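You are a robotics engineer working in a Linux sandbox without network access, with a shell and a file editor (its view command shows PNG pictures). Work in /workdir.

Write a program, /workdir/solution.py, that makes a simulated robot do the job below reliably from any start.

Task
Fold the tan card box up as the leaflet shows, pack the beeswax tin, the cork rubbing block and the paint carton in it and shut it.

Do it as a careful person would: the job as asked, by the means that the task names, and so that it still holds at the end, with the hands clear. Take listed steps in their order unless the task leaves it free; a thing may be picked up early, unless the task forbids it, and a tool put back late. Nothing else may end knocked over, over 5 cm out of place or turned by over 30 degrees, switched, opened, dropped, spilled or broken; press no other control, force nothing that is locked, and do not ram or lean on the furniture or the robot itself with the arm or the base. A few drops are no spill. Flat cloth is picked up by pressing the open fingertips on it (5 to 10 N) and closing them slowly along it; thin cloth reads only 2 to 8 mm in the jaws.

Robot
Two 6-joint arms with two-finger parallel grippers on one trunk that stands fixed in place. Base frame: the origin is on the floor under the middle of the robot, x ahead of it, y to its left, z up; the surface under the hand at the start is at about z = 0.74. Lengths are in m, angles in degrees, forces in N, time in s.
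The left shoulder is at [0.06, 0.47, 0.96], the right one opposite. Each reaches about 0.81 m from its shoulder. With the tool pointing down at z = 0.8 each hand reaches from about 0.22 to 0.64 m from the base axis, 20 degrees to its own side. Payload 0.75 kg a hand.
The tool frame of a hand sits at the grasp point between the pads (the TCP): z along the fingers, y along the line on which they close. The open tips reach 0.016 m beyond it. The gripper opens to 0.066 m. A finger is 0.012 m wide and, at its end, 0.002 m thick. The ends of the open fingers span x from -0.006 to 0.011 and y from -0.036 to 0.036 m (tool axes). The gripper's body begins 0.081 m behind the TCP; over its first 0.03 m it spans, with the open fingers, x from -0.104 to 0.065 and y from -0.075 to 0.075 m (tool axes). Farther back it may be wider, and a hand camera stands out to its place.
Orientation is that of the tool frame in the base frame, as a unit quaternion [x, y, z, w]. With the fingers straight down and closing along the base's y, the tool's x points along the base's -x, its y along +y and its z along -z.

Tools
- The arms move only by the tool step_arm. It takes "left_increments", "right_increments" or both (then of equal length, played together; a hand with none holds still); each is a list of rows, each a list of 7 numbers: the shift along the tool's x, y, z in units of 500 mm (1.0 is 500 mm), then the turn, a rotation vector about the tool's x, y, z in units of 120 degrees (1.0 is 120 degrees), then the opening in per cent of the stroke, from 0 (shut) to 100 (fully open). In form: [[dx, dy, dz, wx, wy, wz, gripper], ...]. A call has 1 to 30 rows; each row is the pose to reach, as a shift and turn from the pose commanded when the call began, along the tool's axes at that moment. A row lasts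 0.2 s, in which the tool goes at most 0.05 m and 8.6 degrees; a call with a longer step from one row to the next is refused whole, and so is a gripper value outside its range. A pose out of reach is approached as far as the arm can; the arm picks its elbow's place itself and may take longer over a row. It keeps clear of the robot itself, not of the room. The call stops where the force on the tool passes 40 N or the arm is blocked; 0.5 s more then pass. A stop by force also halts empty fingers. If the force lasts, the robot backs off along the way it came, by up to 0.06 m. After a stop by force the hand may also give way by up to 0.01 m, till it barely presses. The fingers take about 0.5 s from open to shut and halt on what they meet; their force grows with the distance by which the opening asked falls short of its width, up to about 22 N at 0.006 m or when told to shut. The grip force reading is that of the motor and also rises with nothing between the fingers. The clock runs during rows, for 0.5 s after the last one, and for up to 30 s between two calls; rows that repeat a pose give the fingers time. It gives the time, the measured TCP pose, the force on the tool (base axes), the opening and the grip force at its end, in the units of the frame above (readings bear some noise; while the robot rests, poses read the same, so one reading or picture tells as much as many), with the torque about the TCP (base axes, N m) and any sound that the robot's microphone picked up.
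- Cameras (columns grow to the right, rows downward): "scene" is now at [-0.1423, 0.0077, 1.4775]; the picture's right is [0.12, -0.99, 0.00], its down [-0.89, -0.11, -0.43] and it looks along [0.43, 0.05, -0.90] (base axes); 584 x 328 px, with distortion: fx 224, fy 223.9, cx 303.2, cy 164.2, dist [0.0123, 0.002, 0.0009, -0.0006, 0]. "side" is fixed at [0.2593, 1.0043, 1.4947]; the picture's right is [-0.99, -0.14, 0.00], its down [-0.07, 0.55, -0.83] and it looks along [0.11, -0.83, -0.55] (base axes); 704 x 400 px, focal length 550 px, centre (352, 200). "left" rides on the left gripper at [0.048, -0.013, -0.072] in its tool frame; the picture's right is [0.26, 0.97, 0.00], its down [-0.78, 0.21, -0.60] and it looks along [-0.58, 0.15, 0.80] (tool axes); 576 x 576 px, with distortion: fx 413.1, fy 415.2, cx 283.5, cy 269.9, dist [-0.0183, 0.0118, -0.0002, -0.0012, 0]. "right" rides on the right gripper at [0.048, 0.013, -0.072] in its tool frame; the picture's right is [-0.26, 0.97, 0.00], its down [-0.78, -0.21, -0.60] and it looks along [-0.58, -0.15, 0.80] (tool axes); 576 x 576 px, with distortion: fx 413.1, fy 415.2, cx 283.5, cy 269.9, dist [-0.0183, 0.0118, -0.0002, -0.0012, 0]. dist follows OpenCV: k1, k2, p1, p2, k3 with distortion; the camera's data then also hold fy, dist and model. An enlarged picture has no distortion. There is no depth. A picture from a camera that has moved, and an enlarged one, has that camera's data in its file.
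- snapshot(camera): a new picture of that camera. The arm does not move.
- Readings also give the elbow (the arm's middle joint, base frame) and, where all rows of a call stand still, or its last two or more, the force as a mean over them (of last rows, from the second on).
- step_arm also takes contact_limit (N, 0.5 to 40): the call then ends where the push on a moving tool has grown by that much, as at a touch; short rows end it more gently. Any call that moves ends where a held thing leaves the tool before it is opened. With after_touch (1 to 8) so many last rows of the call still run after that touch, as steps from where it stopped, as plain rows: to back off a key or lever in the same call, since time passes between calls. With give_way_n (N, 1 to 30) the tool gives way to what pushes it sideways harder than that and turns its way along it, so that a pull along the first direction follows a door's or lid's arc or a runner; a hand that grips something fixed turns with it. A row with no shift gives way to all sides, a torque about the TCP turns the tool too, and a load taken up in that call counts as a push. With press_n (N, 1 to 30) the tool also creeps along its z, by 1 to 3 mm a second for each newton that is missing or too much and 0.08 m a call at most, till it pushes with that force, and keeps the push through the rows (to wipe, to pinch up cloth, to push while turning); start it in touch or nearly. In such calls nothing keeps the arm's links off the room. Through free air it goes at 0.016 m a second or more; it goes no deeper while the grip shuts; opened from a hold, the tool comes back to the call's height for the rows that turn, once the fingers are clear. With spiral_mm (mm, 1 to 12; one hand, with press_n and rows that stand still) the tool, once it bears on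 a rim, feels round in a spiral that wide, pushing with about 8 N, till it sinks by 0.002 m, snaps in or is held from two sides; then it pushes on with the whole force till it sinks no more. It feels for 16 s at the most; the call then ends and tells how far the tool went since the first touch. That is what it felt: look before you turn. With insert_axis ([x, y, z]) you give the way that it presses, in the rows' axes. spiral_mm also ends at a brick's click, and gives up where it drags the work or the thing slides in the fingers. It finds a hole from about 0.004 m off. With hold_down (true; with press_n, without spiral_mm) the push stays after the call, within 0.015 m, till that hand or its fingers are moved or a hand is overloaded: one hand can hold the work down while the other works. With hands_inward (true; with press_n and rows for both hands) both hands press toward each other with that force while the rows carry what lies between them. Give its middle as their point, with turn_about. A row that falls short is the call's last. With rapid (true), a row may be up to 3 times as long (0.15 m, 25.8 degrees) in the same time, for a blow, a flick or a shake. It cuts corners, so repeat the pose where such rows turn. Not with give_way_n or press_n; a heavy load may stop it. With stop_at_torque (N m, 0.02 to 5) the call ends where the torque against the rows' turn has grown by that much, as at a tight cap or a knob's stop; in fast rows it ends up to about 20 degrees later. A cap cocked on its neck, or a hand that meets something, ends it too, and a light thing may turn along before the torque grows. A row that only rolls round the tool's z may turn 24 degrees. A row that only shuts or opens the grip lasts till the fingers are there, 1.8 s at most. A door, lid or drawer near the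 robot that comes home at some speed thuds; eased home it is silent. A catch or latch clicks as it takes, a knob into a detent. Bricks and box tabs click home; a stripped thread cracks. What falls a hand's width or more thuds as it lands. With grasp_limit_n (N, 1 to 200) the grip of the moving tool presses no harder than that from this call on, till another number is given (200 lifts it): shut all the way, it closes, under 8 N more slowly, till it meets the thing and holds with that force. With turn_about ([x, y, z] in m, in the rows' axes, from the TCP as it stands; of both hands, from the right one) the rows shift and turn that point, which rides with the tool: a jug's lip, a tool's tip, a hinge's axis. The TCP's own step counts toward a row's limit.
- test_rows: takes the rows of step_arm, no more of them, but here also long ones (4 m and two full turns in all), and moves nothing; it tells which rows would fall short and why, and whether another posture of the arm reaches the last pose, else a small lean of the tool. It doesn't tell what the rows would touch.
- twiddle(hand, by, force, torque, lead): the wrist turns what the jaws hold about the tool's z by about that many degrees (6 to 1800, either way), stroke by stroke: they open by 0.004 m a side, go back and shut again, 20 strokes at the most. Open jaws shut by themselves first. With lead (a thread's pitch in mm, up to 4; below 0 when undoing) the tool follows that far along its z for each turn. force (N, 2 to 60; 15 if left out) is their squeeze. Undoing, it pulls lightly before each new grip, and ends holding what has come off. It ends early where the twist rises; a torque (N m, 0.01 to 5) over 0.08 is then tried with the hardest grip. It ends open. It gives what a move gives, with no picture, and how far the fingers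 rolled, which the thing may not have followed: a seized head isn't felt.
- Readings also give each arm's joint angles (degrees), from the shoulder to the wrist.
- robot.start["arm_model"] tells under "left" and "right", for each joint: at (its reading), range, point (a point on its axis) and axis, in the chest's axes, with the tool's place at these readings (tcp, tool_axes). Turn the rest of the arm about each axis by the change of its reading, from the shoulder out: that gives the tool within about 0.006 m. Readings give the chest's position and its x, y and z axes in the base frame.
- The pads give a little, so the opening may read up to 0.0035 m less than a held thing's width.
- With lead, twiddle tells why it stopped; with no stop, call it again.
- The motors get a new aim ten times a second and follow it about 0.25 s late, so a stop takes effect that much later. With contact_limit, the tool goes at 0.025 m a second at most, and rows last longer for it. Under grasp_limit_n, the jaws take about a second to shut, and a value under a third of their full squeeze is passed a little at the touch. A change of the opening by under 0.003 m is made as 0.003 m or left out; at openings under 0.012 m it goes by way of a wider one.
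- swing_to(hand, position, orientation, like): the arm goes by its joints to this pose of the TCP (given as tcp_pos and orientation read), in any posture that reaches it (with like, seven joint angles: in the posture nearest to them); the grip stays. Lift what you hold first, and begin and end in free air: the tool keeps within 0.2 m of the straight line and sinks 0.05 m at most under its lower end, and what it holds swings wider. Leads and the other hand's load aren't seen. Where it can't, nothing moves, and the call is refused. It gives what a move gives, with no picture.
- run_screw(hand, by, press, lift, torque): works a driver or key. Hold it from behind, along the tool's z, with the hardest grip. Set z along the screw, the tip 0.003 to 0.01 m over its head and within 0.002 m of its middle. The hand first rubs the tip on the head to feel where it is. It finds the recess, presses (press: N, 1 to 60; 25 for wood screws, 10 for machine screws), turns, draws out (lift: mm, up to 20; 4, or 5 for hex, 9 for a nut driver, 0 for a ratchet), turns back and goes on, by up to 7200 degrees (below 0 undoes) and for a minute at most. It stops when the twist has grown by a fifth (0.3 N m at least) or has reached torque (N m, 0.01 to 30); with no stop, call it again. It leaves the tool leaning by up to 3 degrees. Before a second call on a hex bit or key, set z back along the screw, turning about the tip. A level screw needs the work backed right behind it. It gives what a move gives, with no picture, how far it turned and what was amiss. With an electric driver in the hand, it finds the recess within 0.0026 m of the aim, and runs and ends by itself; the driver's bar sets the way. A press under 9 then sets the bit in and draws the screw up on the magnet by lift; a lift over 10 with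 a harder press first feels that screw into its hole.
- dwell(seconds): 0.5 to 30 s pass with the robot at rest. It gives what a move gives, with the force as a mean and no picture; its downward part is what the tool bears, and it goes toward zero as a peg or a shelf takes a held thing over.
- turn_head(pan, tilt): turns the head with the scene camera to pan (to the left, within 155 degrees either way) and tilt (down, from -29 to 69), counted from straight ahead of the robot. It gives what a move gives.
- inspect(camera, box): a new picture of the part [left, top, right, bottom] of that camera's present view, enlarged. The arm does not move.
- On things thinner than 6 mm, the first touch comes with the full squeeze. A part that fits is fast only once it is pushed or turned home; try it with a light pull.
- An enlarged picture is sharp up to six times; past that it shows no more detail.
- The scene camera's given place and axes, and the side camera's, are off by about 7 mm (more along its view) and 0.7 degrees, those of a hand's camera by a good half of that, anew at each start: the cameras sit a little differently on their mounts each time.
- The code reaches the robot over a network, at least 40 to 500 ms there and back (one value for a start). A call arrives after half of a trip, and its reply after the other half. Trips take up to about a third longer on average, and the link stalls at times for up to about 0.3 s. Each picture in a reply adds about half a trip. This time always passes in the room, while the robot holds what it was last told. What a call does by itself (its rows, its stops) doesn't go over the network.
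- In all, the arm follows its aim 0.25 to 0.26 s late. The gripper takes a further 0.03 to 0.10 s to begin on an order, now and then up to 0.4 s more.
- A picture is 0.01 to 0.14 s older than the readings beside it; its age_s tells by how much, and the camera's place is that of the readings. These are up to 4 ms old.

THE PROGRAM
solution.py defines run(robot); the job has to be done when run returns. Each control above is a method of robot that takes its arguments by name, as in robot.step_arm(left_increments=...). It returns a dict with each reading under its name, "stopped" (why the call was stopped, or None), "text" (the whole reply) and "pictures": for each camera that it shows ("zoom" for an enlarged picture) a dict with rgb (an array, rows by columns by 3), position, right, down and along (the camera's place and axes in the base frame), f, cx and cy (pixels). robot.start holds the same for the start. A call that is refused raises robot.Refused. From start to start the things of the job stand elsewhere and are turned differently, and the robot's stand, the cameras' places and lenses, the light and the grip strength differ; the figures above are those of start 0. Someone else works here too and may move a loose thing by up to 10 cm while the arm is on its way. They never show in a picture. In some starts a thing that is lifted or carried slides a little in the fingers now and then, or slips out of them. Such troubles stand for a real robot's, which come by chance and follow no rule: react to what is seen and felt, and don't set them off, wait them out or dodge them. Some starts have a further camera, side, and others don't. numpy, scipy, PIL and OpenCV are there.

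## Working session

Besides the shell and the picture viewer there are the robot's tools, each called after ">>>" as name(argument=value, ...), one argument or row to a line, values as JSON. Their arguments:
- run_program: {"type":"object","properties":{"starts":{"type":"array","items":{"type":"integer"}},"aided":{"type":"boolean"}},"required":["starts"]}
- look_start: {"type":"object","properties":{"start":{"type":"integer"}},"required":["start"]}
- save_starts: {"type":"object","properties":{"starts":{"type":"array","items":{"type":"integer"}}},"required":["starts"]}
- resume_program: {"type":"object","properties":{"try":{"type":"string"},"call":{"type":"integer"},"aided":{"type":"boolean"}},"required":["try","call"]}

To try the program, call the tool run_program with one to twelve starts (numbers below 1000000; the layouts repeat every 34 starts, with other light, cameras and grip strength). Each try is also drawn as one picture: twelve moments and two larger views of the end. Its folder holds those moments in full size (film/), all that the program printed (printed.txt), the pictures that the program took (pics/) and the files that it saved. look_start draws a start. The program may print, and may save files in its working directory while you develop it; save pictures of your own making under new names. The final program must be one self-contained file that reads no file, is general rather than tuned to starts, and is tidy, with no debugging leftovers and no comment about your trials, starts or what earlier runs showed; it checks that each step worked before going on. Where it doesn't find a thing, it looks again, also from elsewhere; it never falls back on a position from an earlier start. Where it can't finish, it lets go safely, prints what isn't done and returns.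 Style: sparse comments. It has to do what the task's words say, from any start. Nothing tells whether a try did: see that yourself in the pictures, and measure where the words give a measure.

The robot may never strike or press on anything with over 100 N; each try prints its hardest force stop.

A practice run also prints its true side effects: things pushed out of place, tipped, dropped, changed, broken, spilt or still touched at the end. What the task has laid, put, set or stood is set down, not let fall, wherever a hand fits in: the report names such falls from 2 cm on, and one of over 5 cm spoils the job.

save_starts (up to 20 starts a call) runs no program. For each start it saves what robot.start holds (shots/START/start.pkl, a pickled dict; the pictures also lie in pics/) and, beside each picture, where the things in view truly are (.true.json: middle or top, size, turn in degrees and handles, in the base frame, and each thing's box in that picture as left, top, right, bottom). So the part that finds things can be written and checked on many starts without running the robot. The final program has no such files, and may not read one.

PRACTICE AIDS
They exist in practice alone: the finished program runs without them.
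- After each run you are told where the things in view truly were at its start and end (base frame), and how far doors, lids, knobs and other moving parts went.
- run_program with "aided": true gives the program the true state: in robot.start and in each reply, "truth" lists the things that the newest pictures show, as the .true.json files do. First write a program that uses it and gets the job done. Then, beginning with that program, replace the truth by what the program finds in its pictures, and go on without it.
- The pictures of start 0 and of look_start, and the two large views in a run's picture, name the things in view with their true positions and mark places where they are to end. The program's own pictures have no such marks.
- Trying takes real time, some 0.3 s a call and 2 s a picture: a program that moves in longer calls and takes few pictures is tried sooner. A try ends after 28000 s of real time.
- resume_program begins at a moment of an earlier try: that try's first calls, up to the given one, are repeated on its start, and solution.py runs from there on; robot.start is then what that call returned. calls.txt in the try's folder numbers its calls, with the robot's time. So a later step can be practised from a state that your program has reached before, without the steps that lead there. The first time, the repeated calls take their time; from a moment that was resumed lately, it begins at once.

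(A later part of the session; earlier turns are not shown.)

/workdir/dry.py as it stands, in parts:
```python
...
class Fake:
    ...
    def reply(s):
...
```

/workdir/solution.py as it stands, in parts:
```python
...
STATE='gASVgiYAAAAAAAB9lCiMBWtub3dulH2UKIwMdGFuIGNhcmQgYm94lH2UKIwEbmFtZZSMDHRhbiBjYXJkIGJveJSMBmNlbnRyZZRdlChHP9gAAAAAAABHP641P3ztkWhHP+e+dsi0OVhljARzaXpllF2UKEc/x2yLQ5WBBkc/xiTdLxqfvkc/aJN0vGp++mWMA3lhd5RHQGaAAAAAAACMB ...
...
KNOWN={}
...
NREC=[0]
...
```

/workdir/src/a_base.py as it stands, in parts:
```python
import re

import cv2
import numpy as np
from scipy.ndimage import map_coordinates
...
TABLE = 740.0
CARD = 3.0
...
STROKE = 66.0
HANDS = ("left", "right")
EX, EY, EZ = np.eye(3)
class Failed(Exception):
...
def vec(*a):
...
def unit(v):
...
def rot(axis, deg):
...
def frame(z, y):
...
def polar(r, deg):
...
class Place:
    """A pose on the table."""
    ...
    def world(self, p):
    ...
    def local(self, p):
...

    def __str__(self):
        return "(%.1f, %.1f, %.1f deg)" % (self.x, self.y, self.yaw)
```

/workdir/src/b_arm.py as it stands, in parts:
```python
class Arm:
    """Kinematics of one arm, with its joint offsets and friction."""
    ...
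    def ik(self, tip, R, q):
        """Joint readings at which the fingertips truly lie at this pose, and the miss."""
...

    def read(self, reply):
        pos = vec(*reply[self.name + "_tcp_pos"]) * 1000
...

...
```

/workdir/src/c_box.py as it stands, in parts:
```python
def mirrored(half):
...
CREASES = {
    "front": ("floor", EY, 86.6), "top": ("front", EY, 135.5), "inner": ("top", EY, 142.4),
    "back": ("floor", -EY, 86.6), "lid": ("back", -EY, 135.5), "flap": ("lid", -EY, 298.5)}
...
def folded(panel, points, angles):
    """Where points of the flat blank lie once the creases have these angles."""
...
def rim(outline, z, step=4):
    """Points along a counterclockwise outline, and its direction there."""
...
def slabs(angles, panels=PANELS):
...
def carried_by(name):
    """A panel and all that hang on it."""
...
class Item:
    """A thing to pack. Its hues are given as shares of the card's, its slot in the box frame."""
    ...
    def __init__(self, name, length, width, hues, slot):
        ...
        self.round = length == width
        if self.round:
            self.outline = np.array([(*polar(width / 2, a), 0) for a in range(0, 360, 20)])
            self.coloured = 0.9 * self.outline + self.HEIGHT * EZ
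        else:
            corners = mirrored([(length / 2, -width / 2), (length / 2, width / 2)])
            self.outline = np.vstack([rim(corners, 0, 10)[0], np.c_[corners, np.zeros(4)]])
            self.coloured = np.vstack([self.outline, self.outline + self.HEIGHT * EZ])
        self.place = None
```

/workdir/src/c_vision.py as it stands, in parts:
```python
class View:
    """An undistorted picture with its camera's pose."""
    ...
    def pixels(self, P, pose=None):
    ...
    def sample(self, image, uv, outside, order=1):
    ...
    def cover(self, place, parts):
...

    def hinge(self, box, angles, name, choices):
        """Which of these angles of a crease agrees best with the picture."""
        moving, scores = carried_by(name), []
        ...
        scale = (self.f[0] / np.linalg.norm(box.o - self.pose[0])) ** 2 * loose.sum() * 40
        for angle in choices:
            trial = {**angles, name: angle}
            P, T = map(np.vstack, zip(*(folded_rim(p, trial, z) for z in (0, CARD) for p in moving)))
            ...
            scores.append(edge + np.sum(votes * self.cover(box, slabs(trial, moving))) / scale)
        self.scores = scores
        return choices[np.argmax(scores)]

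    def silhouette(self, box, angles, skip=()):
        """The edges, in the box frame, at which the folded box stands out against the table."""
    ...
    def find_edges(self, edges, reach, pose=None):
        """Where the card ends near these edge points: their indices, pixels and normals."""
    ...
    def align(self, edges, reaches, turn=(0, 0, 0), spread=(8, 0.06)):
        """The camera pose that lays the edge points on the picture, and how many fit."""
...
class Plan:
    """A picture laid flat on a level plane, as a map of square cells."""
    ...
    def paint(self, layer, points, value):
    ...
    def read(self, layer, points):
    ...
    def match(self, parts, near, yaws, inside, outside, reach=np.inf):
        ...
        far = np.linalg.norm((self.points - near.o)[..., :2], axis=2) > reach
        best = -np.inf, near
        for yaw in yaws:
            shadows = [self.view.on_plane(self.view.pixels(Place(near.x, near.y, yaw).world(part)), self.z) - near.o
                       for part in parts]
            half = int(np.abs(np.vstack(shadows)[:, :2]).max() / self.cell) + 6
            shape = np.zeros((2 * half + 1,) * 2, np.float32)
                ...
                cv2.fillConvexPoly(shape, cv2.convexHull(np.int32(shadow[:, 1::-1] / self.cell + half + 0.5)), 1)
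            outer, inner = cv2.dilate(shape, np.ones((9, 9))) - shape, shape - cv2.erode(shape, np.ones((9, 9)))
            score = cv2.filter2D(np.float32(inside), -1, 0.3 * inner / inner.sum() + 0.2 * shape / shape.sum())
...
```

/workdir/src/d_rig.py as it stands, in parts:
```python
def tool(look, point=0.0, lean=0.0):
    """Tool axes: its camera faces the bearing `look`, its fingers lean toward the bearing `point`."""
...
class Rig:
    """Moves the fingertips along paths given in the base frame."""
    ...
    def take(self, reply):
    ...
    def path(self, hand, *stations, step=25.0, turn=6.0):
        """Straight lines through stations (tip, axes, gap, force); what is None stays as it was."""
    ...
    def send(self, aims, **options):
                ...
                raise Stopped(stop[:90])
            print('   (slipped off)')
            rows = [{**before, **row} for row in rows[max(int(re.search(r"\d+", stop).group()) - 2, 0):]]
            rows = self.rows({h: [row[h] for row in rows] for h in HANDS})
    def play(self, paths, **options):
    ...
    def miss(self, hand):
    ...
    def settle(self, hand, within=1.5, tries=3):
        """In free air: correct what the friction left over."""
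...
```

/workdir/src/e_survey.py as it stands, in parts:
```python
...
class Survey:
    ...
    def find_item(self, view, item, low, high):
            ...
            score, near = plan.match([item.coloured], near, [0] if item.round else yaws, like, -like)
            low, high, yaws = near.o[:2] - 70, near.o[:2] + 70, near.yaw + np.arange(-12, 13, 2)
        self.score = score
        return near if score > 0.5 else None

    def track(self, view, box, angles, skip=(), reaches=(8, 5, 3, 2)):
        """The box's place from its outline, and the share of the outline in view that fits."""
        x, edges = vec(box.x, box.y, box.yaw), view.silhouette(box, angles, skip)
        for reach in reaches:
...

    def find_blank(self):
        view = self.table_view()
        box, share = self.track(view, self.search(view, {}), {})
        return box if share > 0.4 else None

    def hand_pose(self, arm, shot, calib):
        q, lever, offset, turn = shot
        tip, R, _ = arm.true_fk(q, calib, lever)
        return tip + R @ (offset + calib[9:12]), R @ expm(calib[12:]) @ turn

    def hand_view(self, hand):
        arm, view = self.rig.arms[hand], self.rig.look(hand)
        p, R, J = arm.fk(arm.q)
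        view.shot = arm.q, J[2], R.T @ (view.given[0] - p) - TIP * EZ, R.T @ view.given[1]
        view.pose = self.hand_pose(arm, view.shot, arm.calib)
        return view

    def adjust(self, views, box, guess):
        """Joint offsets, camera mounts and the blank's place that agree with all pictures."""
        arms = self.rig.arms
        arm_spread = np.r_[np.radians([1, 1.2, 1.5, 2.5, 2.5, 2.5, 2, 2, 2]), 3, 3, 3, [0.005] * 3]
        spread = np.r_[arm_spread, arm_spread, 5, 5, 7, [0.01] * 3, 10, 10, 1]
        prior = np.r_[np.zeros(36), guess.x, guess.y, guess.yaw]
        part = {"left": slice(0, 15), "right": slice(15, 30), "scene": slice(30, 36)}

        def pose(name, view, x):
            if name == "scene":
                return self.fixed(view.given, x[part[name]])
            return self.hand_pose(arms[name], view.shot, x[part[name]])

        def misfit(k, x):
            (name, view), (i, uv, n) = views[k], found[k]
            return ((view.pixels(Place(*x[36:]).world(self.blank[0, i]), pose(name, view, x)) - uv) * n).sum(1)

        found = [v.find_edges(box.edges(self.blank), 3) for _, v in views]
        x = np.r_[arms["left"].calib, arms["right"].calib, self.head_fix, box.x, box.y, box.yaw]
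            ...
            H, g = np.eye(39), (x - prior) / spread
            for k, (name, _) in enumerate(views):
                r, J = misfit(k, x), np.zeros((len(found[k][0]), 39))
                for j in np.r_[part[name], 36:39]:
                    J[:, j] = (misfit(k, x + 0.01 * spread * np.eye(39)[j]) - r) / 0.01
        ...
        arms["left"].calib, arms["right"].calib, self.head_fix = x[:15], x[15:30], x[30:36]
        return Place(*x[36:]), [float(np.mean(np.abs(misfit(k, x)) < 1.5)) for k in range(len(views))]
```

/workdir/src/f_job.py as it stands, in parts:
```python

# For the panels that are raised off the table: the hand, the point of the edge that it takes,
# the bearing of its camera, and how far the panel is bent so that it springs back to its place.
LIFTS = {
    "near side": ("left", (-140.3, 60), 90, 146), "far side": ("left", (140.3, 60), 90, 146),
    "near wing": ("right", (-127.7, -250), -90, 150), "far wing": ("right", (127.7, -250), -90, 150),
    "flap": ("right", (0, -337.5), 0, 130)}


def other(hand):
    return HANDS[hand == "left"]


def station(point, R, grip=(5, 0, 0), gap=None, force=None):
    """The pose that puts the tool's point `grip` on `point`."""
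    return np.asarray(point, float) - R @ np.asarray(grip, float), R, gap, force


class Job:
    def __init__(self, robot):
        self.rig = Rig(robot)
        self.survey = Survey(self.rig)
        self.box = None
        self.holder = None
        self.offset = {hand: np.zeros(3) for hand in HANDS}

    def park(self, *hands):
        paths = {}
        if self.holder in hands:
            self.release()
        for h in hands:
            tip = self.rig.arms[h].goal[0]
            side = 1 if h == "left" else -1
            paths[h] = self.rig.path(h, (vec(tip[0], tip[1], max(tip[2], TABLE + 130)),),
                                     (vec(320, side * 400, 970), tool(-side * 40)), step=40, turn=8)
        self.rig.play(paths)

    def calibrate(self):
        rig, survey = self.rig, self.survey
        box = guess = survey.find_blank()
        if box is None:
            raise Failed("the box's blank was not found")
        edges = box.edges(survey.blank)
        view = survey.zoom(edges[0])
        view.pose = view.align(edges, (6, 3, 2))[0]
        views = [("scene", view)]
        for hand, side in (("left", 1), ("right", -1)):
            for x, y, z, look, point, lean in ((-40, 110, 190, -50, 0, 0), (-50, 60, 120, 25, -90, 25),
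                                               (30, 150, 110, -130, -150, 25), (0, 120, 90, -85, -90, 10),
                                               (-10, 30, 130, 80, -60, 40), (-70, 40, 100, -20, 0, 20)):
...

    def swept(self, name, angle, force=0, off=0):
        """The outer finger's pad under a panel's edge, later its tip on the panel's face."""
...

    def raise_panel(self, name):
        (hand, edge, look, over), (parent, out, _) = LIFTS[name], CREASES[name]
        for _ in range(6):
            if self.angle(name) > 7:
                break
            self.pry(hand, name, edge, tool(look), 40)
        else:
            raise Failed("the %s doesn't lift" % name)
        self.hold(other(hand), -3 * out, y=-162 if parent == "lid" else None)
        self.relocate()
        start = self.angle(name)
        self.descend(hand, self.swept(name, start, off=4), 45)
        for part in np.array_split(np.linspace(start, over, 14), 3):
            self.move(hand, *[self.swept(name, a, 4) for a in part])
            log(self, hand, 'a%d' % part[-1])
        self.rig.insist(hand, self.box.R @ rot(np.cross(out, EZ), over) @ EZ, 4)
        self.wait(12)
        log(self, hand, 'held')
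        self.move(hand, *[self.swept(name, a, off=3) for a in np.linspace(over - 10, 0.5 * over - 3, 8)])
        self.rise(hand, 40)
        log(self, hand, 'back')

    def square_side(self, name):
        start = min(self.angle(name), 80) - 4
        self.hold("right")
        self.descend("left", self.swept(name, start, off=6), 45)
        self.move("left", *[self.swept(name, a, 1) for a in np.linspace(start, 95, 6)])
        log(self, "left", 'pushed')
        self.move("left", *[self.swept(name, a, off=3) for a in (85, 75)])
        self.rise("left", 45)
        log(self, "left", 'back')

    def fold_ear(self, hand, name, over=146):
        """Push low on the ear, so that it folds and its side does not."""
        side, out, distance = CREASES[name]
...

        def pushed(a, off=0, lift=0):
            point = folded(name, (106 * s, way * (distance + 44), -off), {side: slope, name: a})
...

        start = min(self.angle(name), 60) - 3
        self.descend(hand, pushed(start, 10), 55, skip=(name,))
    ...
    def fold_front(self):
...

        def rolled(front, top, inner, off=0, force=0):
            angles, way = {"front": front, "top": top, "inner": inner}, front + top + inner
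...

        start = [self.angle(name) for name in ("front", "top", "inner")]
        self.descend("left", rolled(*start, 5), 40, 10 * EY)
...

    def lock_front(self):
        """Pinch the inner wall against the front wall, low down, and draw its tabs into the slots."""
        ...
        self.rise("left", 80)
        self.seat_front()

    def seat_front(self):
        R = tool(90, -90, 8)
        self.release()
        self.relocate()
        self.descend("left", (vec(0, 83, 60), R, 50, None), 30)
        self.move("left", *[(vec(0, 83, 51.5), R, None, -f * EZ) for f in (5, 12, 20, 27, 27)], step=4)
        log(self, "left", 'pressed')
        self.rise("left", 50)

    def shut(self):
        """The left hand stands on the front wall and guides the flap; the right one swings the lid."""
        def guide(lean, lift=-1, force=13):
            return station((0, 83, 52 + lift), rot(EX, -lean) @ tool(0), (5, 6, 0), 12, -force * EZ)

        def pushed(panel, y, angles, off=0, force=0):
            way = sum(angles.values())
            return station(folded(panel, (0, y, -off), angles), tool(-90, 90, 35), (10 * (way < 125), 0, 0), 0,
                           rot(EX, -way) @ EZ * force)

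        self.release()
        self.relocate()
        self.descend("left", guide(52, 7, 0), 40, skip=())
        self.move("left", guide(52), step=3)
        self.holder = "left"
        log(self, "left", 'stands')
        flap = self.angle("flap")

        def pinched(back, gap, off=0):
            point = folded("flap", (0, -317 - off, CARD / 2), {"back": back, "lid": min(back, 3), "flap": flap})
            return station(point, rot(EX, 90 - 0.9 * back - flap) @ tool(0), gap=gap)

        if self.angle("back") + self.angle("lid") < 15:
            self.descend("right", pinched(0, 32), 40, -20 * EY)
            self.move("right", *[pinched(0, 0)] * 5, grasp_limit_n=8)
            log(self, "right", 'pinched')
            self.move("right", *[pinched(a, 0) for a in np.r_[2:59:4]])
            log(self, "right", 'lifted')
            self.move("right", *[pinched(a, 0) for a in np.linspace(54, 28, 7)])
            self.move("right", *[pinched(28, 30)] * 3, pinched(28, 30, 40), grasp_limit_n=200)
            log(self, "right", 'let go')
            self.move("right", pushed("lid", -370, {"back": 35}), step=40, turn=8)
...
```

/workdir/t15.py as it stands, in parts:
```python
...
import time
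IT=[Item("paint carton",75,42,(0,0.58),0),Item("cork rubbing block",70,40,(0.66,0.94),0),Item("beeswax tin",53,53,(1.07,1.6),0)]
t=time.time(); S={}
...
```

View /workdir/m.png

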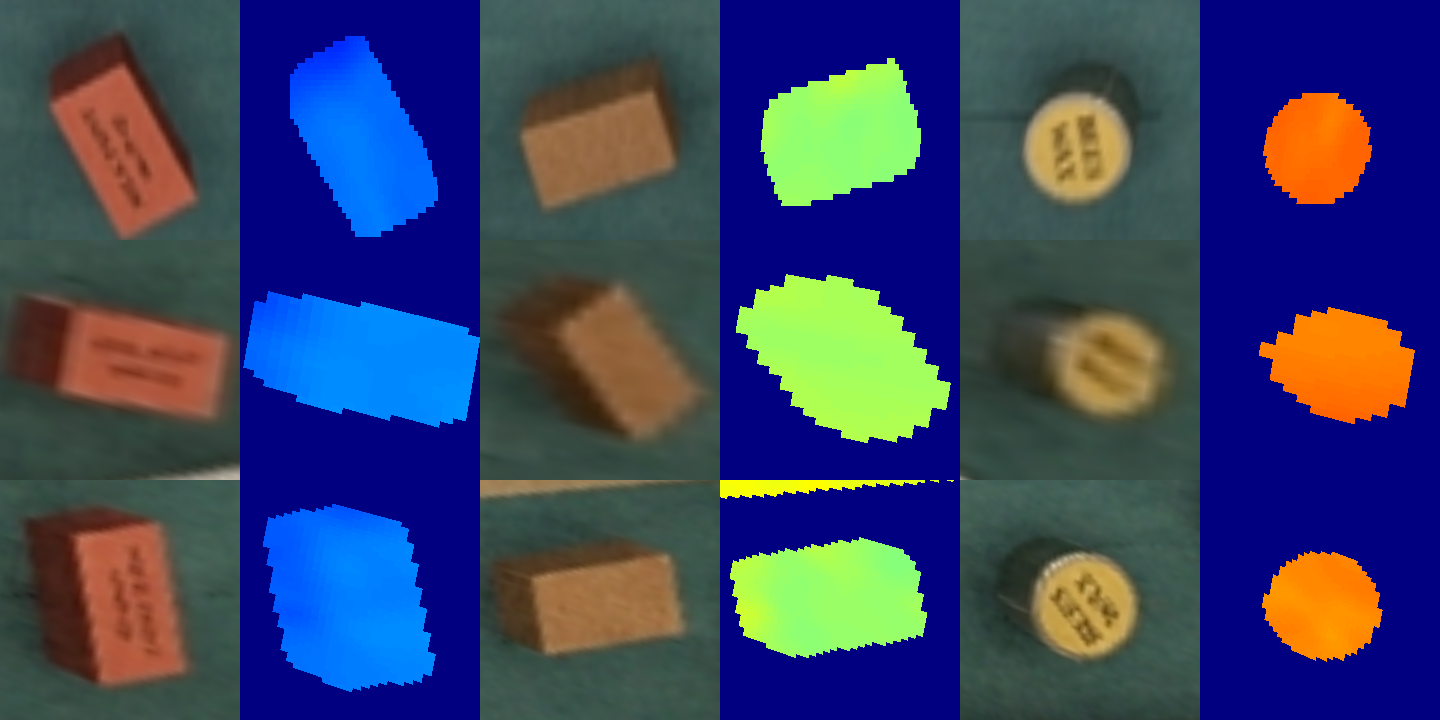

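```bash
cd /workdir && python3 - <<'E'
s=open('src/c_vision.py').read()
s=s.replace("        best = -np.inf, near\n","        best, ring = (-np.inf, near), np.ones((int(24 / self.cell) + 1,) * 2)\n")
s=s.replace("/ self.cell) + 6","/ self.cell) + len(ring)").replace("cv2.dilate(shape, np.ones((9, 9))) - shape, shape - cv2.erode(shape, np.ones((9, 9)))","cv2.dilate(shape, ring) - shape, shape - cv2.erode(shape, ring)")
open('src/c_vision.py','w').write(s)
s=open('src/c_box.py').read()
s=s.replace("0.9 * self.outline","0.96 * self.outline")
open('src/c_box.py','w').write(s)
s=open('src/e_survey.py').read()
s=s.replace("near.o[:2] - 70, near.o[:2] + 70","near.o[:2] - 80, near.o[:2] + 80")
open('src/e_survey.py','w').write(s)
E
sed -i 's/(0,0.58)/(-0.3,0.58)/' t15.py t16.py; python3 t16.py; python3 t15.py; grep -h -E "inner|front" runs/050_start7/printed.txt | head; grep -v '^$' runs/050_start7/printed.txt | head -30 | cut -c1-150
```

```text
runs/004_start4/pics/004_zoom.png (327, 584, 3) [747. 747.] {'scene': np.float32(0.6825175)}
   paint carton 0.83 [-6.  5.  1.]
   cork rubbing block 0.87 [-6.  6.  3.]
   beeswax tin 0.67 [ -9.   6. -38.]
runs/019_start7/pics/004_zoom.png (327, 584, 3) [496.6 496.6] {'scene': np.float32(0.560507)}
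   paint carton 0.94 [18.  1. -1.]
   cork rubbing block 0.91 [17. -1.  0.]
   beeswax tin 0.90 [14. -2. -9.]
paint carton 0:0.93 1:0.95 2:0.83 3:0.92 4:0.90 5:0.89 6:0.53 7:0.94 8:0.91 9:0.88 10:0.82 11:0.44!None 12:0.94 13:0.61 14:0.88 15:0.67 16:0.94 17:0.89 18:0.92 19:0.54 20:0.64 21:0.92 22:0.93 23:0.91 24:0.92 25:0.91 26:0.90 27:0.61 28:0.90 29:0.95 30:0.95 31:0.94 32:0.89 33:0.53
cork rubbing block 0:0.85 1:0.92 2:0.62![10. 19. 36.] 3:0.90 4:0.93 5:0.58 6:0.92 7:0.90 8:0.92 9:0.91 10:0.89 11:0.91![ 5. 27.  3.] 12:0.94 13:0.94 14:0.91 15:0.91 16:0.93 17:0.94 18:0.94 19:0.93 20:0.85 21:0.92 22:0.91 23:0.92 24:0.91 25:0.93 26:0.93 27:0.90 28:0.92 29:0.92 30:0.83 31:0.92 32:0.91 33:0.57
beeswax tin 0:0.93 1:0.33!None 2:0.55 3:0.93 4:0.87 5:0.40!None 6:0.83 7:0.95 8:0.86 9:0.90 10:0.68 11:0.89 12:0.91 13:0.78 14:0.79 15:0.68 16:0.87 17:0.78 18:0.84 19:0.89 20:0.66 21:0.84 22:0.91 23:0.81 24:0.93 25:0.77 26:0.86 27:0.87 28:0.88 29:0.90 30:0.82 31:0.46!None 32:0.87 33:0.63
21.983900785446167
== checkpoint front 231 t404 box=373,47,742,1 FW=89 WT=84 IW=96
   (slipped off)
pinch l 5,82,13 m 4,3,0 w14 F 5,-9,-5 box=374,46,741,0 LS=89 RS=89 LBE=-10 RBE=-12 FW=90 WT=79 IW=100
shut g33 l 5,84,13 m 3,1,1 w9 F 11,-13,-1 box=374,47,742,1 WT=78 IW=102
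    heard: click, click
down g12 l 5,84,7 m 3,1,0 w10 F 3,-1,15 box=374,47,741,1 WT=80 IW=101
open l 8,84,7 m 0,1,-1 w30 F -6,8,1 IW=100
pressed l 0,83,52 m 1,-1,2 w50 F 5,-2,24 box=374,46,742,1 WT=83 IW=96
    box=373,47,742,1 FW=89 WT=84
== checkpoint front 231 t404 box=373,47,742,1 FW=89 WT=84 IW=96
    box=373,47,741,1
held r -62,-57,13 m 3,2,-1 w11 F -3,-6,2 RBE=143
back r -30,-109,66 m 1,-1,1 w40 F 0,-2,-7 box=374,47,741,1 RBE=85
held r 62,-57,13 m 1,1,-1 w13 F -4,-5,2 LBE=152
back r 30,-109,66 m 3,0,1 w40 F 0,-2,-5 LBE=90
    box=374,47,742,1
== checkpoint backears 258 t467 box=374,47,742,1 FW=89 WT=84 IW=96
up from 49 ff0 r -99,-255,16 m 0,-1,-5 w33 F -12,-4,14 box=375,48,742,1
    box=380,50,742,2
up from 48 ff0 r -99,-255,16 m 0,-1,-5 w34 F -12,-3,15 box=382,51,742,2
    box=386,53,742,3
up from 50 ff0 r -99,-255,16 m 0,0,-5 w35 F -13,-2,17 box=387,54,742,3
    box=391,56,742,4
FAILED the near wing doesn't lift ['experiment:987', 'raise_panel:778'] 
```

```bash
cd /workdir && mkdir -p old && cp src/f_job.py old/f_job_055.py && python3 - <<'E'
import re,os
old=open('src/f_job.py').read()
os.remove('src/f_job.py')
open('src/f_bench.py','w').write('''

def other(hand):
    return HANDS[hand == "left"]


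def station(point, R, grip=(5, 0, 0), gap=None, force=None):
    """The pose that puts the tool's point `grip` on `point`."""
    return np.asarray(point, float) - R @ np.asarray(grip, float), R, gap, force


class Bench:
    """What is known of the box, and the moves and looks that all steps share."""

    def __init__(self, robot):
        self.rig = Rig(robot)
        self.survey = Survey(self.rig)
        self.box = None
        self.angles = dict.fromkeys(CREASES, 0)
        self.doubts = []
        self.holder = None
        self.offset = {hand: np.zeros(3) for hand in HANDS}

    def park(self, *hands):
        if self.holder in hands:
            self.release()
        paths = {}
        for hand in hands:
            tip, side = self.rig.arms[hand].goal[0], 1 if hand == "left" else -1
            rest = vec(320, side * 400, 970)
            if np.linalg.norm(tip - rest) > 1:
                paths[hand] = self.rig.path(hand, (vec(tip[0], tip[1], max(tip[2], TABLE + 130)),),
                                            (rest, tool(-side * 40)), step=40, turn=8)
        if paths:
            self.rig.play(paths)

    def withdraw(self):
        """After a mishap: let go, and back away along the fingers."""
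        self.rig.carrying, self.holder = False, None
        for hand, arm in self.rig.arms.items():
            for _ in range(3):
                tip, R = arm.goal = arm.pose()
                if tip[2] > TABLE + 215:
                    break
                try:
                    self.rig.move(hand, (tip, R, min(arm.width + 14, STROKE)), (tip,), (tip - 25 * R[:, 2],),
                                  (tip - 25 * R[:, 2] + 40 * EZ,), grasp_limit_n=200)
                    break
                except Failed:
                    continue

    def calibrate(self):
        for _ in range(3):
            guess = self.survey.find_blank()
            views = [self.survey.blank_view(guess)]
            for hand in HANDS:
                self.tour(hand, guess, views)
                self.park(hand)
            if self.survey.still_there(guess):
                self.box = self.survey.adjust(views, guess)
                said(self, self.box, 1)
                if all(sum(view.camera == hand for view in views) >= 3 for hand in HANDS):
                    return
            self.survey.forget()
        raise Failed("the cameras could not be matched on the blank")

    def tour(self, hand, box, views):
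        """Pictures of the blank from a hand in several postures."""
        side, edges = 1 if hand == "left" else -1, box.edges(self.survey.blank)
        for x, y, z, look, point, lean in ((-40, 110, 190, -50, 0, 0), (-50, 60, 120, 25, -90, 25),
                                           (30, 150, 110, -130, -150, 25), (0, 120, 90, -85, -90, 10),
                                           (-10, 30, 130, 80, -60, 40), (-70, 40, 100, -20, 0, 20)):
            tip = vec(min(box.x, 340) + x, side * (y + max(side * box.y - 20, -40)), TABLE + z)
            self.rig.move(hand, (tip, tool(side * look, side * point, lean), STROKE), step=40, turn=8)
            view = self.survey.hand_view(hand)
            first = views[-1].camera != hand
            turns = [(0, 0, 0)] + first * [(0.05, 0, 0), (-0.05, 0, 0), (0, 0.05, 0), (0, -0.05, 0)]
            pose, count = max((view.align(edges, (50, 30, 20, 12, 8, 5, 3), t) for t in turns), key=lambda r: r[1])
            note(count)
            if count > 70:
                view.pose = pose
                views.append(view)
                self.survey.note_hue(view, box, {})
                if first:
                    self.survey.adjust(views, box)

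    def based(self, hand, tip, R=None, gap=None, force=None):
        """A station of the box frame, in the base frame."""
        turn = self.box.R
        return (None if tip is None else self.box.world(tip) - self.offset[hand], None if R is None else turn @ R,
                gap, None if force is None else turn @ force)

    def move(self, hand, *stations, **options):
        self.rig.move(hand, *[self.based(hand, *s) for s in stations], **options)

    def spot(self, hand, grip=(0, 0, 0)):
        """Where a point of the tool is in the box frame."""
        p, R = self.rig.arms[hand].pose()
        return self.box.local(p + R @ np.asarray(grip, float) + self.offset[hand])

    def wait(self, seconds):
        self.rig.take(self.rig.robot.dwell(seconds=seconds))

    def relocate(self, skip=()):
        """Find the box anew with the head camera, leaving these panels out of account."""
        survey, before = self.survey, self.box
        extent = np.vstack(slabs({}) + slabs(self.angles))
        view = survey.zoom(self.box.world(extent))
        box, share = survey.track(view, self.box, self.angles, skip)
        if share < 0.7:
            wide = survey.table_view()
            found, fit = survey.track(wide, survey.search(wide, self.angles, self.box), self.angles, skip)
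            if fit > share + 0.05 and found.apart(box) > 6:
                view = survey.zoom(found.world(extent))
                box, share = survey.track(view, found, self.angles, skip)
        record(self, view, self.angles)
        said(self, box, share)
        if share < 0.3:
            raise Failed("the box isn't seen")
        self.box = box
        return view, box.apart(before)

    def recheck(self, within=15):
        if self.relocate()[1] > within:
            raise Failed("the box has moved")

    def doubt(self, name, choices):
        """Have the next review decide among these angles of a crease, or sets of angles from it outward."""
        self.doubts.append((name, [c if isinstance(c, dict) else {name: c} for c in choices]))

    def review(self):
        """With the hands out of the way: where is the box, and what has the last step done to it?"""
        self.park(*HANDS)
        view, _ = self.relocate([panel for name, _ in self.doubts for panel in carried_by(name)])
        for name, choices in self.doubts:
            self.angles.update(view.best_fold(self.box, self.angles, name, choices))
        judged(self)
        self.doubts = []
        self.box = self.survey.track(view, self.box, self.angles, reaches=(5, 3, 2))[0]

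    def sight(self, hand, skip=()):
        """Correct the hand's place by what its camera shows of the box."""
        view, tip = self.survey.hand_view(hand), self.rig.arms[hand].pose()[0]
        (p0, R0), edges = view.pose, self.box.edges(view.silhouette(self.box, self.angles, skip))
        (p, R), count = view.align(edges, (30, 20, 12, 8, 5, 3), spread=(4, 0.012))
        shift = p + R @ R0.T @ (tip - p0) - tip
        sighted(self, hand, view, edges, (p, R), count, shift)
        if count > 20 and np.linalg.norm(shift) < 12:
            self.offset[hand][:2] = shift[:2]
        else:
            self.recheck(6)

    def descend(self, hand, goal, height, aside=(0, 0, 0), skip=None):
        """Come to rest over a station, then go down to it."""
        tip, R, gap, _ = goal
        self.move(hand, (tip + max(height, 95 - tip[2]) * EZ + aside, R, gap), step=40, turn=8)
        self.move(hand, (tip + height * EZ + aside,), (tip + 0.3 * (height * EZ + aside),), step=20)
        if skip is not None:
            self.sight(hand, skip)
        self.move(hand, (tip,), step=10)
        self.rig.settle(hand)

    def rise(self, hand, height=70):
        tip = self.spot(hand)
        self.move(hand, (tip + 5 * EZ,), (tip + height * EZ,))

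    def hold(self, hand, push=(0, 0, 0), y=None):
        """Press the box on the table with the open fingertips, ready for a push that is to come."""
        side, down = 1 if hand == "left" else -1, -17 * EZ
        point, R = vec(0, (12 if side > 0 else -40) if y is None else y, CARD), tool(90 * side, -90 * side, 33)
        self.move(hand, (point + 90 * EZ, R, 45), step=40, turn=8)
        self.move(hand, (point + 7 * EZ,), step=15)
        self.move(hand, (point - EZ, None, None, down), step=3)
        self.holder = hand
        self.move(hand, (self.spot(hand) - 2 * EZ, None, None, down - push))

    def release(self):
        if self.holder:
            self.rise(self.holder, 20)
            self.holder = None

    def drag(self, place, y=None):
        hand = "left" if self.box.y + place.y > 2 * (80 if y is None else -y) else "right"
        self.hold(hand, y=y)
        self.recheck()
        p, R = self.rig.arms[hand].pose()
        goal = place.world(self.box.local(p))
        push = 15 * (0.4 * unit(goal - p) - EZ)
        self.rig.move(hand, (p - EZ, R, None, push), (goal - EZ, place.R @ self.box.R.T @ R, None, push), step=12, turn=3)
        self.box = place
''')
def part(a,b): return old[old.index(a):old.index(b)]
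open('src/g_fold.py','w').write('''

# For the panels that are raised off the table: the hand, the point of the edge that it takes,
# the bearing of its camera, and how far the panel is bent so that it springs back to its place.
LIFTS = {
    "near side": ("left", (-140.3, 60), 90, 146), "far side": ("left", (140.3, 60), 90, 146),
    "inner": ("left", (0, 188.7), 0, None),
    "near wing": ("right", (-127.7, -250), -90, 150), "far wing": ("right", (127.7, -250), -90, 150),
    "flap": ("right", (0, -337.5), 0, 129)}
LOCKED = {"front": 89, "top": 86, "inner": 94}
SHUT = {"back": 88, "lid": 91, "flap": 88}


def sprung(bend):
    """The angle to which a crease springs back after it was held at this one."""
    return 0.63 * (bend - 7.5)


class Folder(Bench):
    def __init__(self, robot):
        super().__init__(robot)
        self.bends = {}

    def bend_for(self, name, usual):
        """How far to bend a crease: farther than last time, if that proved too little."""
        short = sprung(usual) - self.angles[name]
        more = np.clip(short / 0.63, 0, 10) if short < 25 else 0
        self.bends[name] = min(self.bends[name] + more, usual + 15) if name in self.bends else usual
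        return self.bends[name]

    def pry(self, panel, press=21, shove=4, squeeze=8.5):
        """One fingertip stands beside the crease while the other drags the panel's edge up."""
        (hand, edge, look, _), out = LIFTS[panel], CREASES[panel][1]
        arm, upright, angle = self.rig.arms[hand], tool(look), 44 if panel == "inner" else 40
        edge, half = vec(*edge, 0), vec(0, np.sign(upright[:, 1] @ out) / 2, 0)
        outer, inner, down = 5 * EX + STROKE * half, 5 * EX - STROKE * half, -press * EZ

        def leaned(by):
            return rot(np.cross(out, EZ), by) @ upright

        def lifted(a, wider, lift=0, force=None):
            span = folded(panel, edge, {panel: a}) - edge + chord - CARD * EZ
            gap, lean = np.linalg.norm(span), np.degrees(np.arctan2(span[2], span @ out))
            return station(foot + lift * EZ, leaned(lean), 5 * EX - gap * half, min(gap + wider, STROKE), force)

        self.doubt(panel, range(0, 34, 2))
        spot, self.offset[hand][2] = edge + 3 * out, 0
        self.descend(hand, station(spot + 7 * EZ, leaned(-4.5), outer, STROKE), 68, skip=())
        self.move(hand, station(spot - 2 * EZ, leaned(-4.5), outer, force=-5 * EZ), step=3)
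        if self.spot(hand, outer)[2] > 10:
            raise Failed("something lies beside the %s" % panel)
        self.offset[hand][2] = -self.spot(hand, outer)[2]
        tips(self, hand, 'land', out)
        self.move(hand, station(spot - STROKE * out + 2 * EZ, leaned(-2.6), inner, force=down))
        self.move(hand, *[(None, None, 48, down)] * 6, grasp_limit_n=squeeze)
        tips(self, hand, 'shut', out)
        foot, chord = self.spot(hand, 5 * EX - arm.width * half) * (1, 1, 0) + 2 * EZ, arm.width * out
        self.move(hand, *[lifted(a, -12, 0, down - shove * out) for a in np.r_[2:10:3, 12:angle + 1:4]])
        log(self, hand, 'up from %.0f ff%.0f' % (chord @ out, arm.grip))
        if arm.grip > 2:
            self.wait(6)
            self.angles[panel] = 19
        self.move(hand, lifted(angle, 0, 1), lifted(angle, 0, 5), lifted(0.75 * angle, 8, 8),
                  lifted(0.5 * angle, 8, 13), grasp_limit_n=200)
        tip = self.spot(hand)
        self.move(hand, (tip + 10 * out + 15 * EZ,), (tip + 20 * out + 50 * EZ, leaned(5)))

'''+part('    def swept(','    def raise_panel(')+'''    def raise_panel(self, name):
        (hand, _, _, usual), (parent, out, _) = LIFTS[name], CREASES[name]
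        start, over = self.angles[name], self.bend_for(name, usual)
        self.doubt(name, range(0, 112, 2))
        self.hold(other(hand), -3 * out, y=-162 if parent == "lid" else None)
        self.recheck()
        self.descend(hand, self.swept(name, start, off=4 + start / 20), 45)
        self.move(hand, *[self.swept(name, a, 4) for a in np.r_[start:over:9, over]])
        self.rig.insist(hand, self.box.R @ rot(np.cross(out, EZ), over) @ EZ, 4)
        self.wait(12)
        log(self, hand, 'held')
        self.angles[name] = sprung(over)
        self.move(hand, *[self.swept(name, a, off=3) for a in np.linspace(over - 10, 0.5 * over - 3, 8)])
        self.rise(hand, 40)

    def square_side(self, name):
        start = min(self.angles[name], 80) - 4
        self.doubt(name, range(60, 105, 1))
        self.hold("right")
        self.recheck()
        self.descend("left", self.swept(name, start, off=6), 45)
        self.move("left", *[self.swept(name, a, 1) for a in np.linspace(start, self.bend_for(name, 146) - 51, 6)])
        log(self, "left", 'pushed')
        self.move("left", *[self.swept(name, a, off=3) for a in (85, 75)])
        self.rise("left", 45)

    def fold_ear(self, name):
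        """Push low on the ear, so that it folds and its side does not."""
        side, out, distance = CREASES[name]
        s, way = CREASES[side][1][0], out[1]
        hand, over = "left" if way > 0 else "right", self.bend_for(name, 147)
        upright, slope = tool(90 * way, -90 * way, 18), self.angles[side]

'''+part('        def pushed(a, off=0, lift=0):','        start = min(self.angle(name), 60) - 3')+'''        self.doubt(side, range(60, 105, 1))
        self.doubt(name, range(-15, 112, 3))
        self.hold(other(hand))
        self.recheck()
        start = min(self.angles[name], 60) - 3
        self.descend(hand, pushed(start, 10), 55, skip=(name,))
        self.move(hand, *[pushed(a) for a in np.linspace(start, over, 15)])
        self.wait(10)
        log(self, hand, 'held')
        self.angles[name] = sprung(over)
        self.move(hand, *[pushed(a, 3) for a in np.linspace(over - 10, 75, 6)], pushed(75, 3, 55))

    def fold_front(self):
        """Roll the front wall, its top and the inner wall over the ears in one sweep."""
'''+part('        def rolled(','        start = [self.angle(name) for name in ("front"')+'''        start = vec(*[self.angles[name] for name in LOCKED])
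        self.doubt("front", [LOCKED] + [dict(zip(LOCKED, a)) for a in product(range(0, 71, 10), *[range(0, 70, 17)] * 2)])
        self.hold("right", -3 * EY)
        self.recheck()
        self.descend("left", rolled(*start, 5), 40, 10 * EY)
        upright = np.maximum(start, (88, 14, 16))
        self.move("left", *[rolled(*a, force=2.5) for a in np.linspace(start, upright, 12)])
        log(self, "left", 'front')
        over = np.maximum(start, (90, 97, 24))
        self.move("left", *[rolled(*a, force=4) for a in np.linspace(upright + (2, 6, 2), over, 10)],
                  *[rolled(*a, force=3) for a in np.linspace(over + (0, 0, 6), (90, 97, 58), 6)])
        log(self, "left", 'inner')
        self.angles.update(LOCKED)
        self.lock_front()

'''+part('    def lock_front(','        self.seat_front()')+'''
    def seat_front(self):
        R = tool(90, -90, 8)
        self.descend("left", (vec(0, 83, 60), R, 50, None), 30)
        self.move("left", *[(vec(0, 83, 51.5), R, None, -f * EZ) for f in (5, 12, 20, 27, 27)], step=4)
        log(self, "left", 'pressed')
        self.rise("left", 50)

    def lift_lid(self):
        """Raise the lid by its flap, so that it stays clear of the table."""
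        flap = self.angles["flap"]

        def pinched(back, gap, off=0):
            point = folded("flap", (0, -317 - off, CARD / 2), {"back": back, "lid": min(back, 3), "flap": flap})
            return station(point, rot(EX, 90 - 0.8 * back - flap) @ tool(0), gap=gap)

        self.descend("right", pinched(0, 32), 40, -10 * EY)
        self.move("right", *[pinched(0, 0)] * 5, grasp_limit_n=8)
        self.move("right", *[pinched(a, 0) for a in np.r_[2:55:4]])
        log(self, "right", 'lifted')
        if self.rig.arms["right"].width < 1.2:
            raise Failed("the flap isn't in the fingers")
        self.wait(3)
        self.move("right", *[pinched(a, 0) for a in np.linspace(50, 28, 7)])
        self.move("right", *[pinched(28, 30)] * 3, pinched(28, 30, 40), grasp_limit_n=200)
        self.angles.update(back=24, lid=0)
        log(self, "right", 'let go')

    def shut(self):
        """The right hand swings the lid. The left one stands on the front wall, as a ramp for the flap."""
        def guide(lean, sway, lift=-1, force=13):
            return station((0, 83, 52 + lift), rot(EY, sway) @ rot(EX, -lean) @ tool(0), (5, 6, 0), 12, -force * EZ)

        def behind(back, lid, y=None, off=0, force=0):
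            y = y or -135.5 - np.interp(lid, (0, 30, 80), (144, 100, 116))
            return station(folded("lid", (0, y, -off), {"back": back, "lid": lid}), tool(-90, 90, 35),
                           (10 * (back + lid < 125), 0, 0), 0, rot(EX, -back - lid) @ EZ * force)

        self.doubt("back", [SHUT] + [{"back": b, "lid": a} for b, a in product(range(0, 91, 8), range(0, 85, 7))])
        self.descend("left", guide(52, -8, 7, 0), 40, skip=())
        self.move("left", guide(52, -8), step=3)
        log(self, "left", 'stands')
        if self.angles["back"] + self.angles["lid"] < 15:
            self.lift_lid()
        back, lid = self.angles["back"], self.angles["lid"]
        self.move("right", behind(back, lid, -385, 0), step=40, turn=8)
        self.move("right", behind(back, lid, -370, 35), behind(back, lid, off=25))
        log(self, "right", 'under')
        self.move("right", *[behind(*a) for a in np.linspace((back - 4, lid), (90, max(lid, 4)), 14)],
                  *[behind(90, a, force=2) for a in np.linspace(max(lid, 4), 54, 14)])
        log(self, "right", 'lid54')
        self.move("left", guide(35, -8), turn=3)
        # The ramp sways sideways as the flap slides down it, so that friction can't jam the flap.
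        for lids, sways in zip(np.split(np.linspace(55, 79, 18), 3), np.split(np.linspace(-7, 12, 18), 3)):
            stations = {"left": [guide(35, a) for a in sways], "right": [behind(90, a, force=4) for a in lids]}
            self.rig.play({hand: self.rig.path(hand, *[self.based(hand, *s) for s in stations[hand]]) for hand in HANDS})
            log(self, "right", 'lid%d' % lids[-1])
            if self.rig.miss("right")[2] > 9:
                raise Failed("the lid sticks")
        tip = self.spot("left")
        self.move("left", (tip + 3 * EZ,), (tip + vec(0, 20, 12),), (tip + vec(0, 60, 60),))
        self.move("right", *[behind(90, a, force=6) for a in (82, 85, 88, 91)])
        log(self, "right", 'down')
        self.wait(10)
        self.angles.update(SHUT)
        self.rise("right", 60)
''')
open('src/h_pack.py','w').write('''

FOLDING_PLACE, PACKING_PLACE = Place(380, 42, 0), Place(315, 5, 0)
ITEM_AREA = (210, -450), (730, 480)
# Where the hands need the table beside the blank: ranges of X and Y in the box frame.
ELBOW_ROOM = (((140, 172), (30, 105)), ((125, 160), (-280, -195)), ((-40, 40), (188, 350)), ((-40, 40), (-385, -337)))


def hull(gap):
    """Points on the hand's outside, in the tool's axes from the fingertips."""
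    fingers = [(x, s * (gap / 2 + 2 + 0.47 * h), -h) for s in (1, -1) for h in range(0, 80, 10)
               for x in (-0.4 * h, 10 + 0.25 * h)]
    rail = [(x, y, -90) for x in (-25, 25) for y in np.linspace(-77, 77, 9)]
    cameras = [(x, y, z) for x, z in ((65, -85), (45, -85), (-90, -108), (-117, -108), (-117, -153))
               for y in (-33, -11, 11, 33)]
    return np.array(fingers + rail + cameras)


class Packer(Folder):
    def __init__(self, robot):
        super().__init__(robot)
        self.items = [Item("paint carton", 75, 42, (-0.3, 0.58), (34, 26)),
                      Item("cork rubbing block", 70, 40, (0.66, 0.94), (34, -31)),
                      Item("beeswax tin", 53, 53, (1.07, 1.6), (-44, 0))]
        self.plan = self.foreign = None

    def find_items(self):
        """Look for the items, and chart what else is on the table."""
        for pan, tilt in ((None, None), (20, 45), (-20, 60)):
            if pan is not None:
                self.survey.aim_head(pan, tilt)
            view = self.survey.table_view()
            self.survey.note_hue(view, self.box, self.angles)
            for item in self.items:
                if pan is None or item.place is None:
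                    item.place = self.survey.find_item(view, item, *ITEM_AREA)
                    spotted(self, view, item)
            if pan is None:
                first = view
            if all(item.place or item.stowed for item in self.items):
                break
        if view is not first:
            self.survey.aim_head()
        known = first.cover(self.box, slabs(self.angles))
        for item in self.items:
            if item.place:
                known |= first.cover(item.place, [item.solid])
        self.plan = plan = Plan(first, (150, -520), (780, 520), 3)
        strange = ~colour_masks(plan.rgb)[1] & (first.sample(cv2.dilate(known, np.ones((9, 9))), plan.uv, 0, 0) == 0)
        self.foreign = cv2.morphologyEx(np.float32(strange), cv2.MORPH_OPEN, np.ones((3, 3)))

    def relief(self, without):
        """Heights over the table. What stands at its back is taken to be tall."""
        x = self.plan.points[..., 0]
        heights = np.float32(np.where(x < 185, 100, self.foreign * np.where(x > 600, 300, 45)))
        solids = [self.box.world(slab) for slab in slabs(self.angles)]
        solids += [item.place.world(item.solid + CARD * EZ) for item in self.items if item.place and item is not without]
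        for solid in sorted(solids, key=lambda s: s[:, 2].max()):
            self.plan.paint(heights, solid, solid[:, 2].max() - TABLE)
        return heights

    def fits(self, hand, heights, tip, R, gap):
        """Whether a hand reaches a pose of the base frame and touches nothing there."""
        arm, points = self.rig.arms[hand], tip + hull(gap) @ R.T
        tall = self.plan.read(cv2.dilate(heights, np.ones((3, 3))), points)
        if np.any((tall > 6) & (points[:, 2] < TABLE + tall + 4)):
            return False
        return all(arm.reaches(tip + up * EZ, R) for up in (0, 70))

    def slide(self, item, wanted):
        """Push or pull an item with two fingertips along the shortest free way to a wanted place."""
        heights, place, options = self.relief(item), item.place, []
        outline = place.world(item.outline * (1 + 8 / item.width))
        for bearing in range(0, 360, 15):
            way, cost = vec(*polar(1, bearing), 0), 0
            for length in range(12, 220, 6):
                under = self.plan.read(heights, outline + length * way)
                if under.max() > 30:
                    break
                cost += 6 + 60 * np.mean(under > 0)
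                if wanted(Place(*(place.o + length * way)[:2], place.yaw), heights):
                    options.append((cost, bearing, length))
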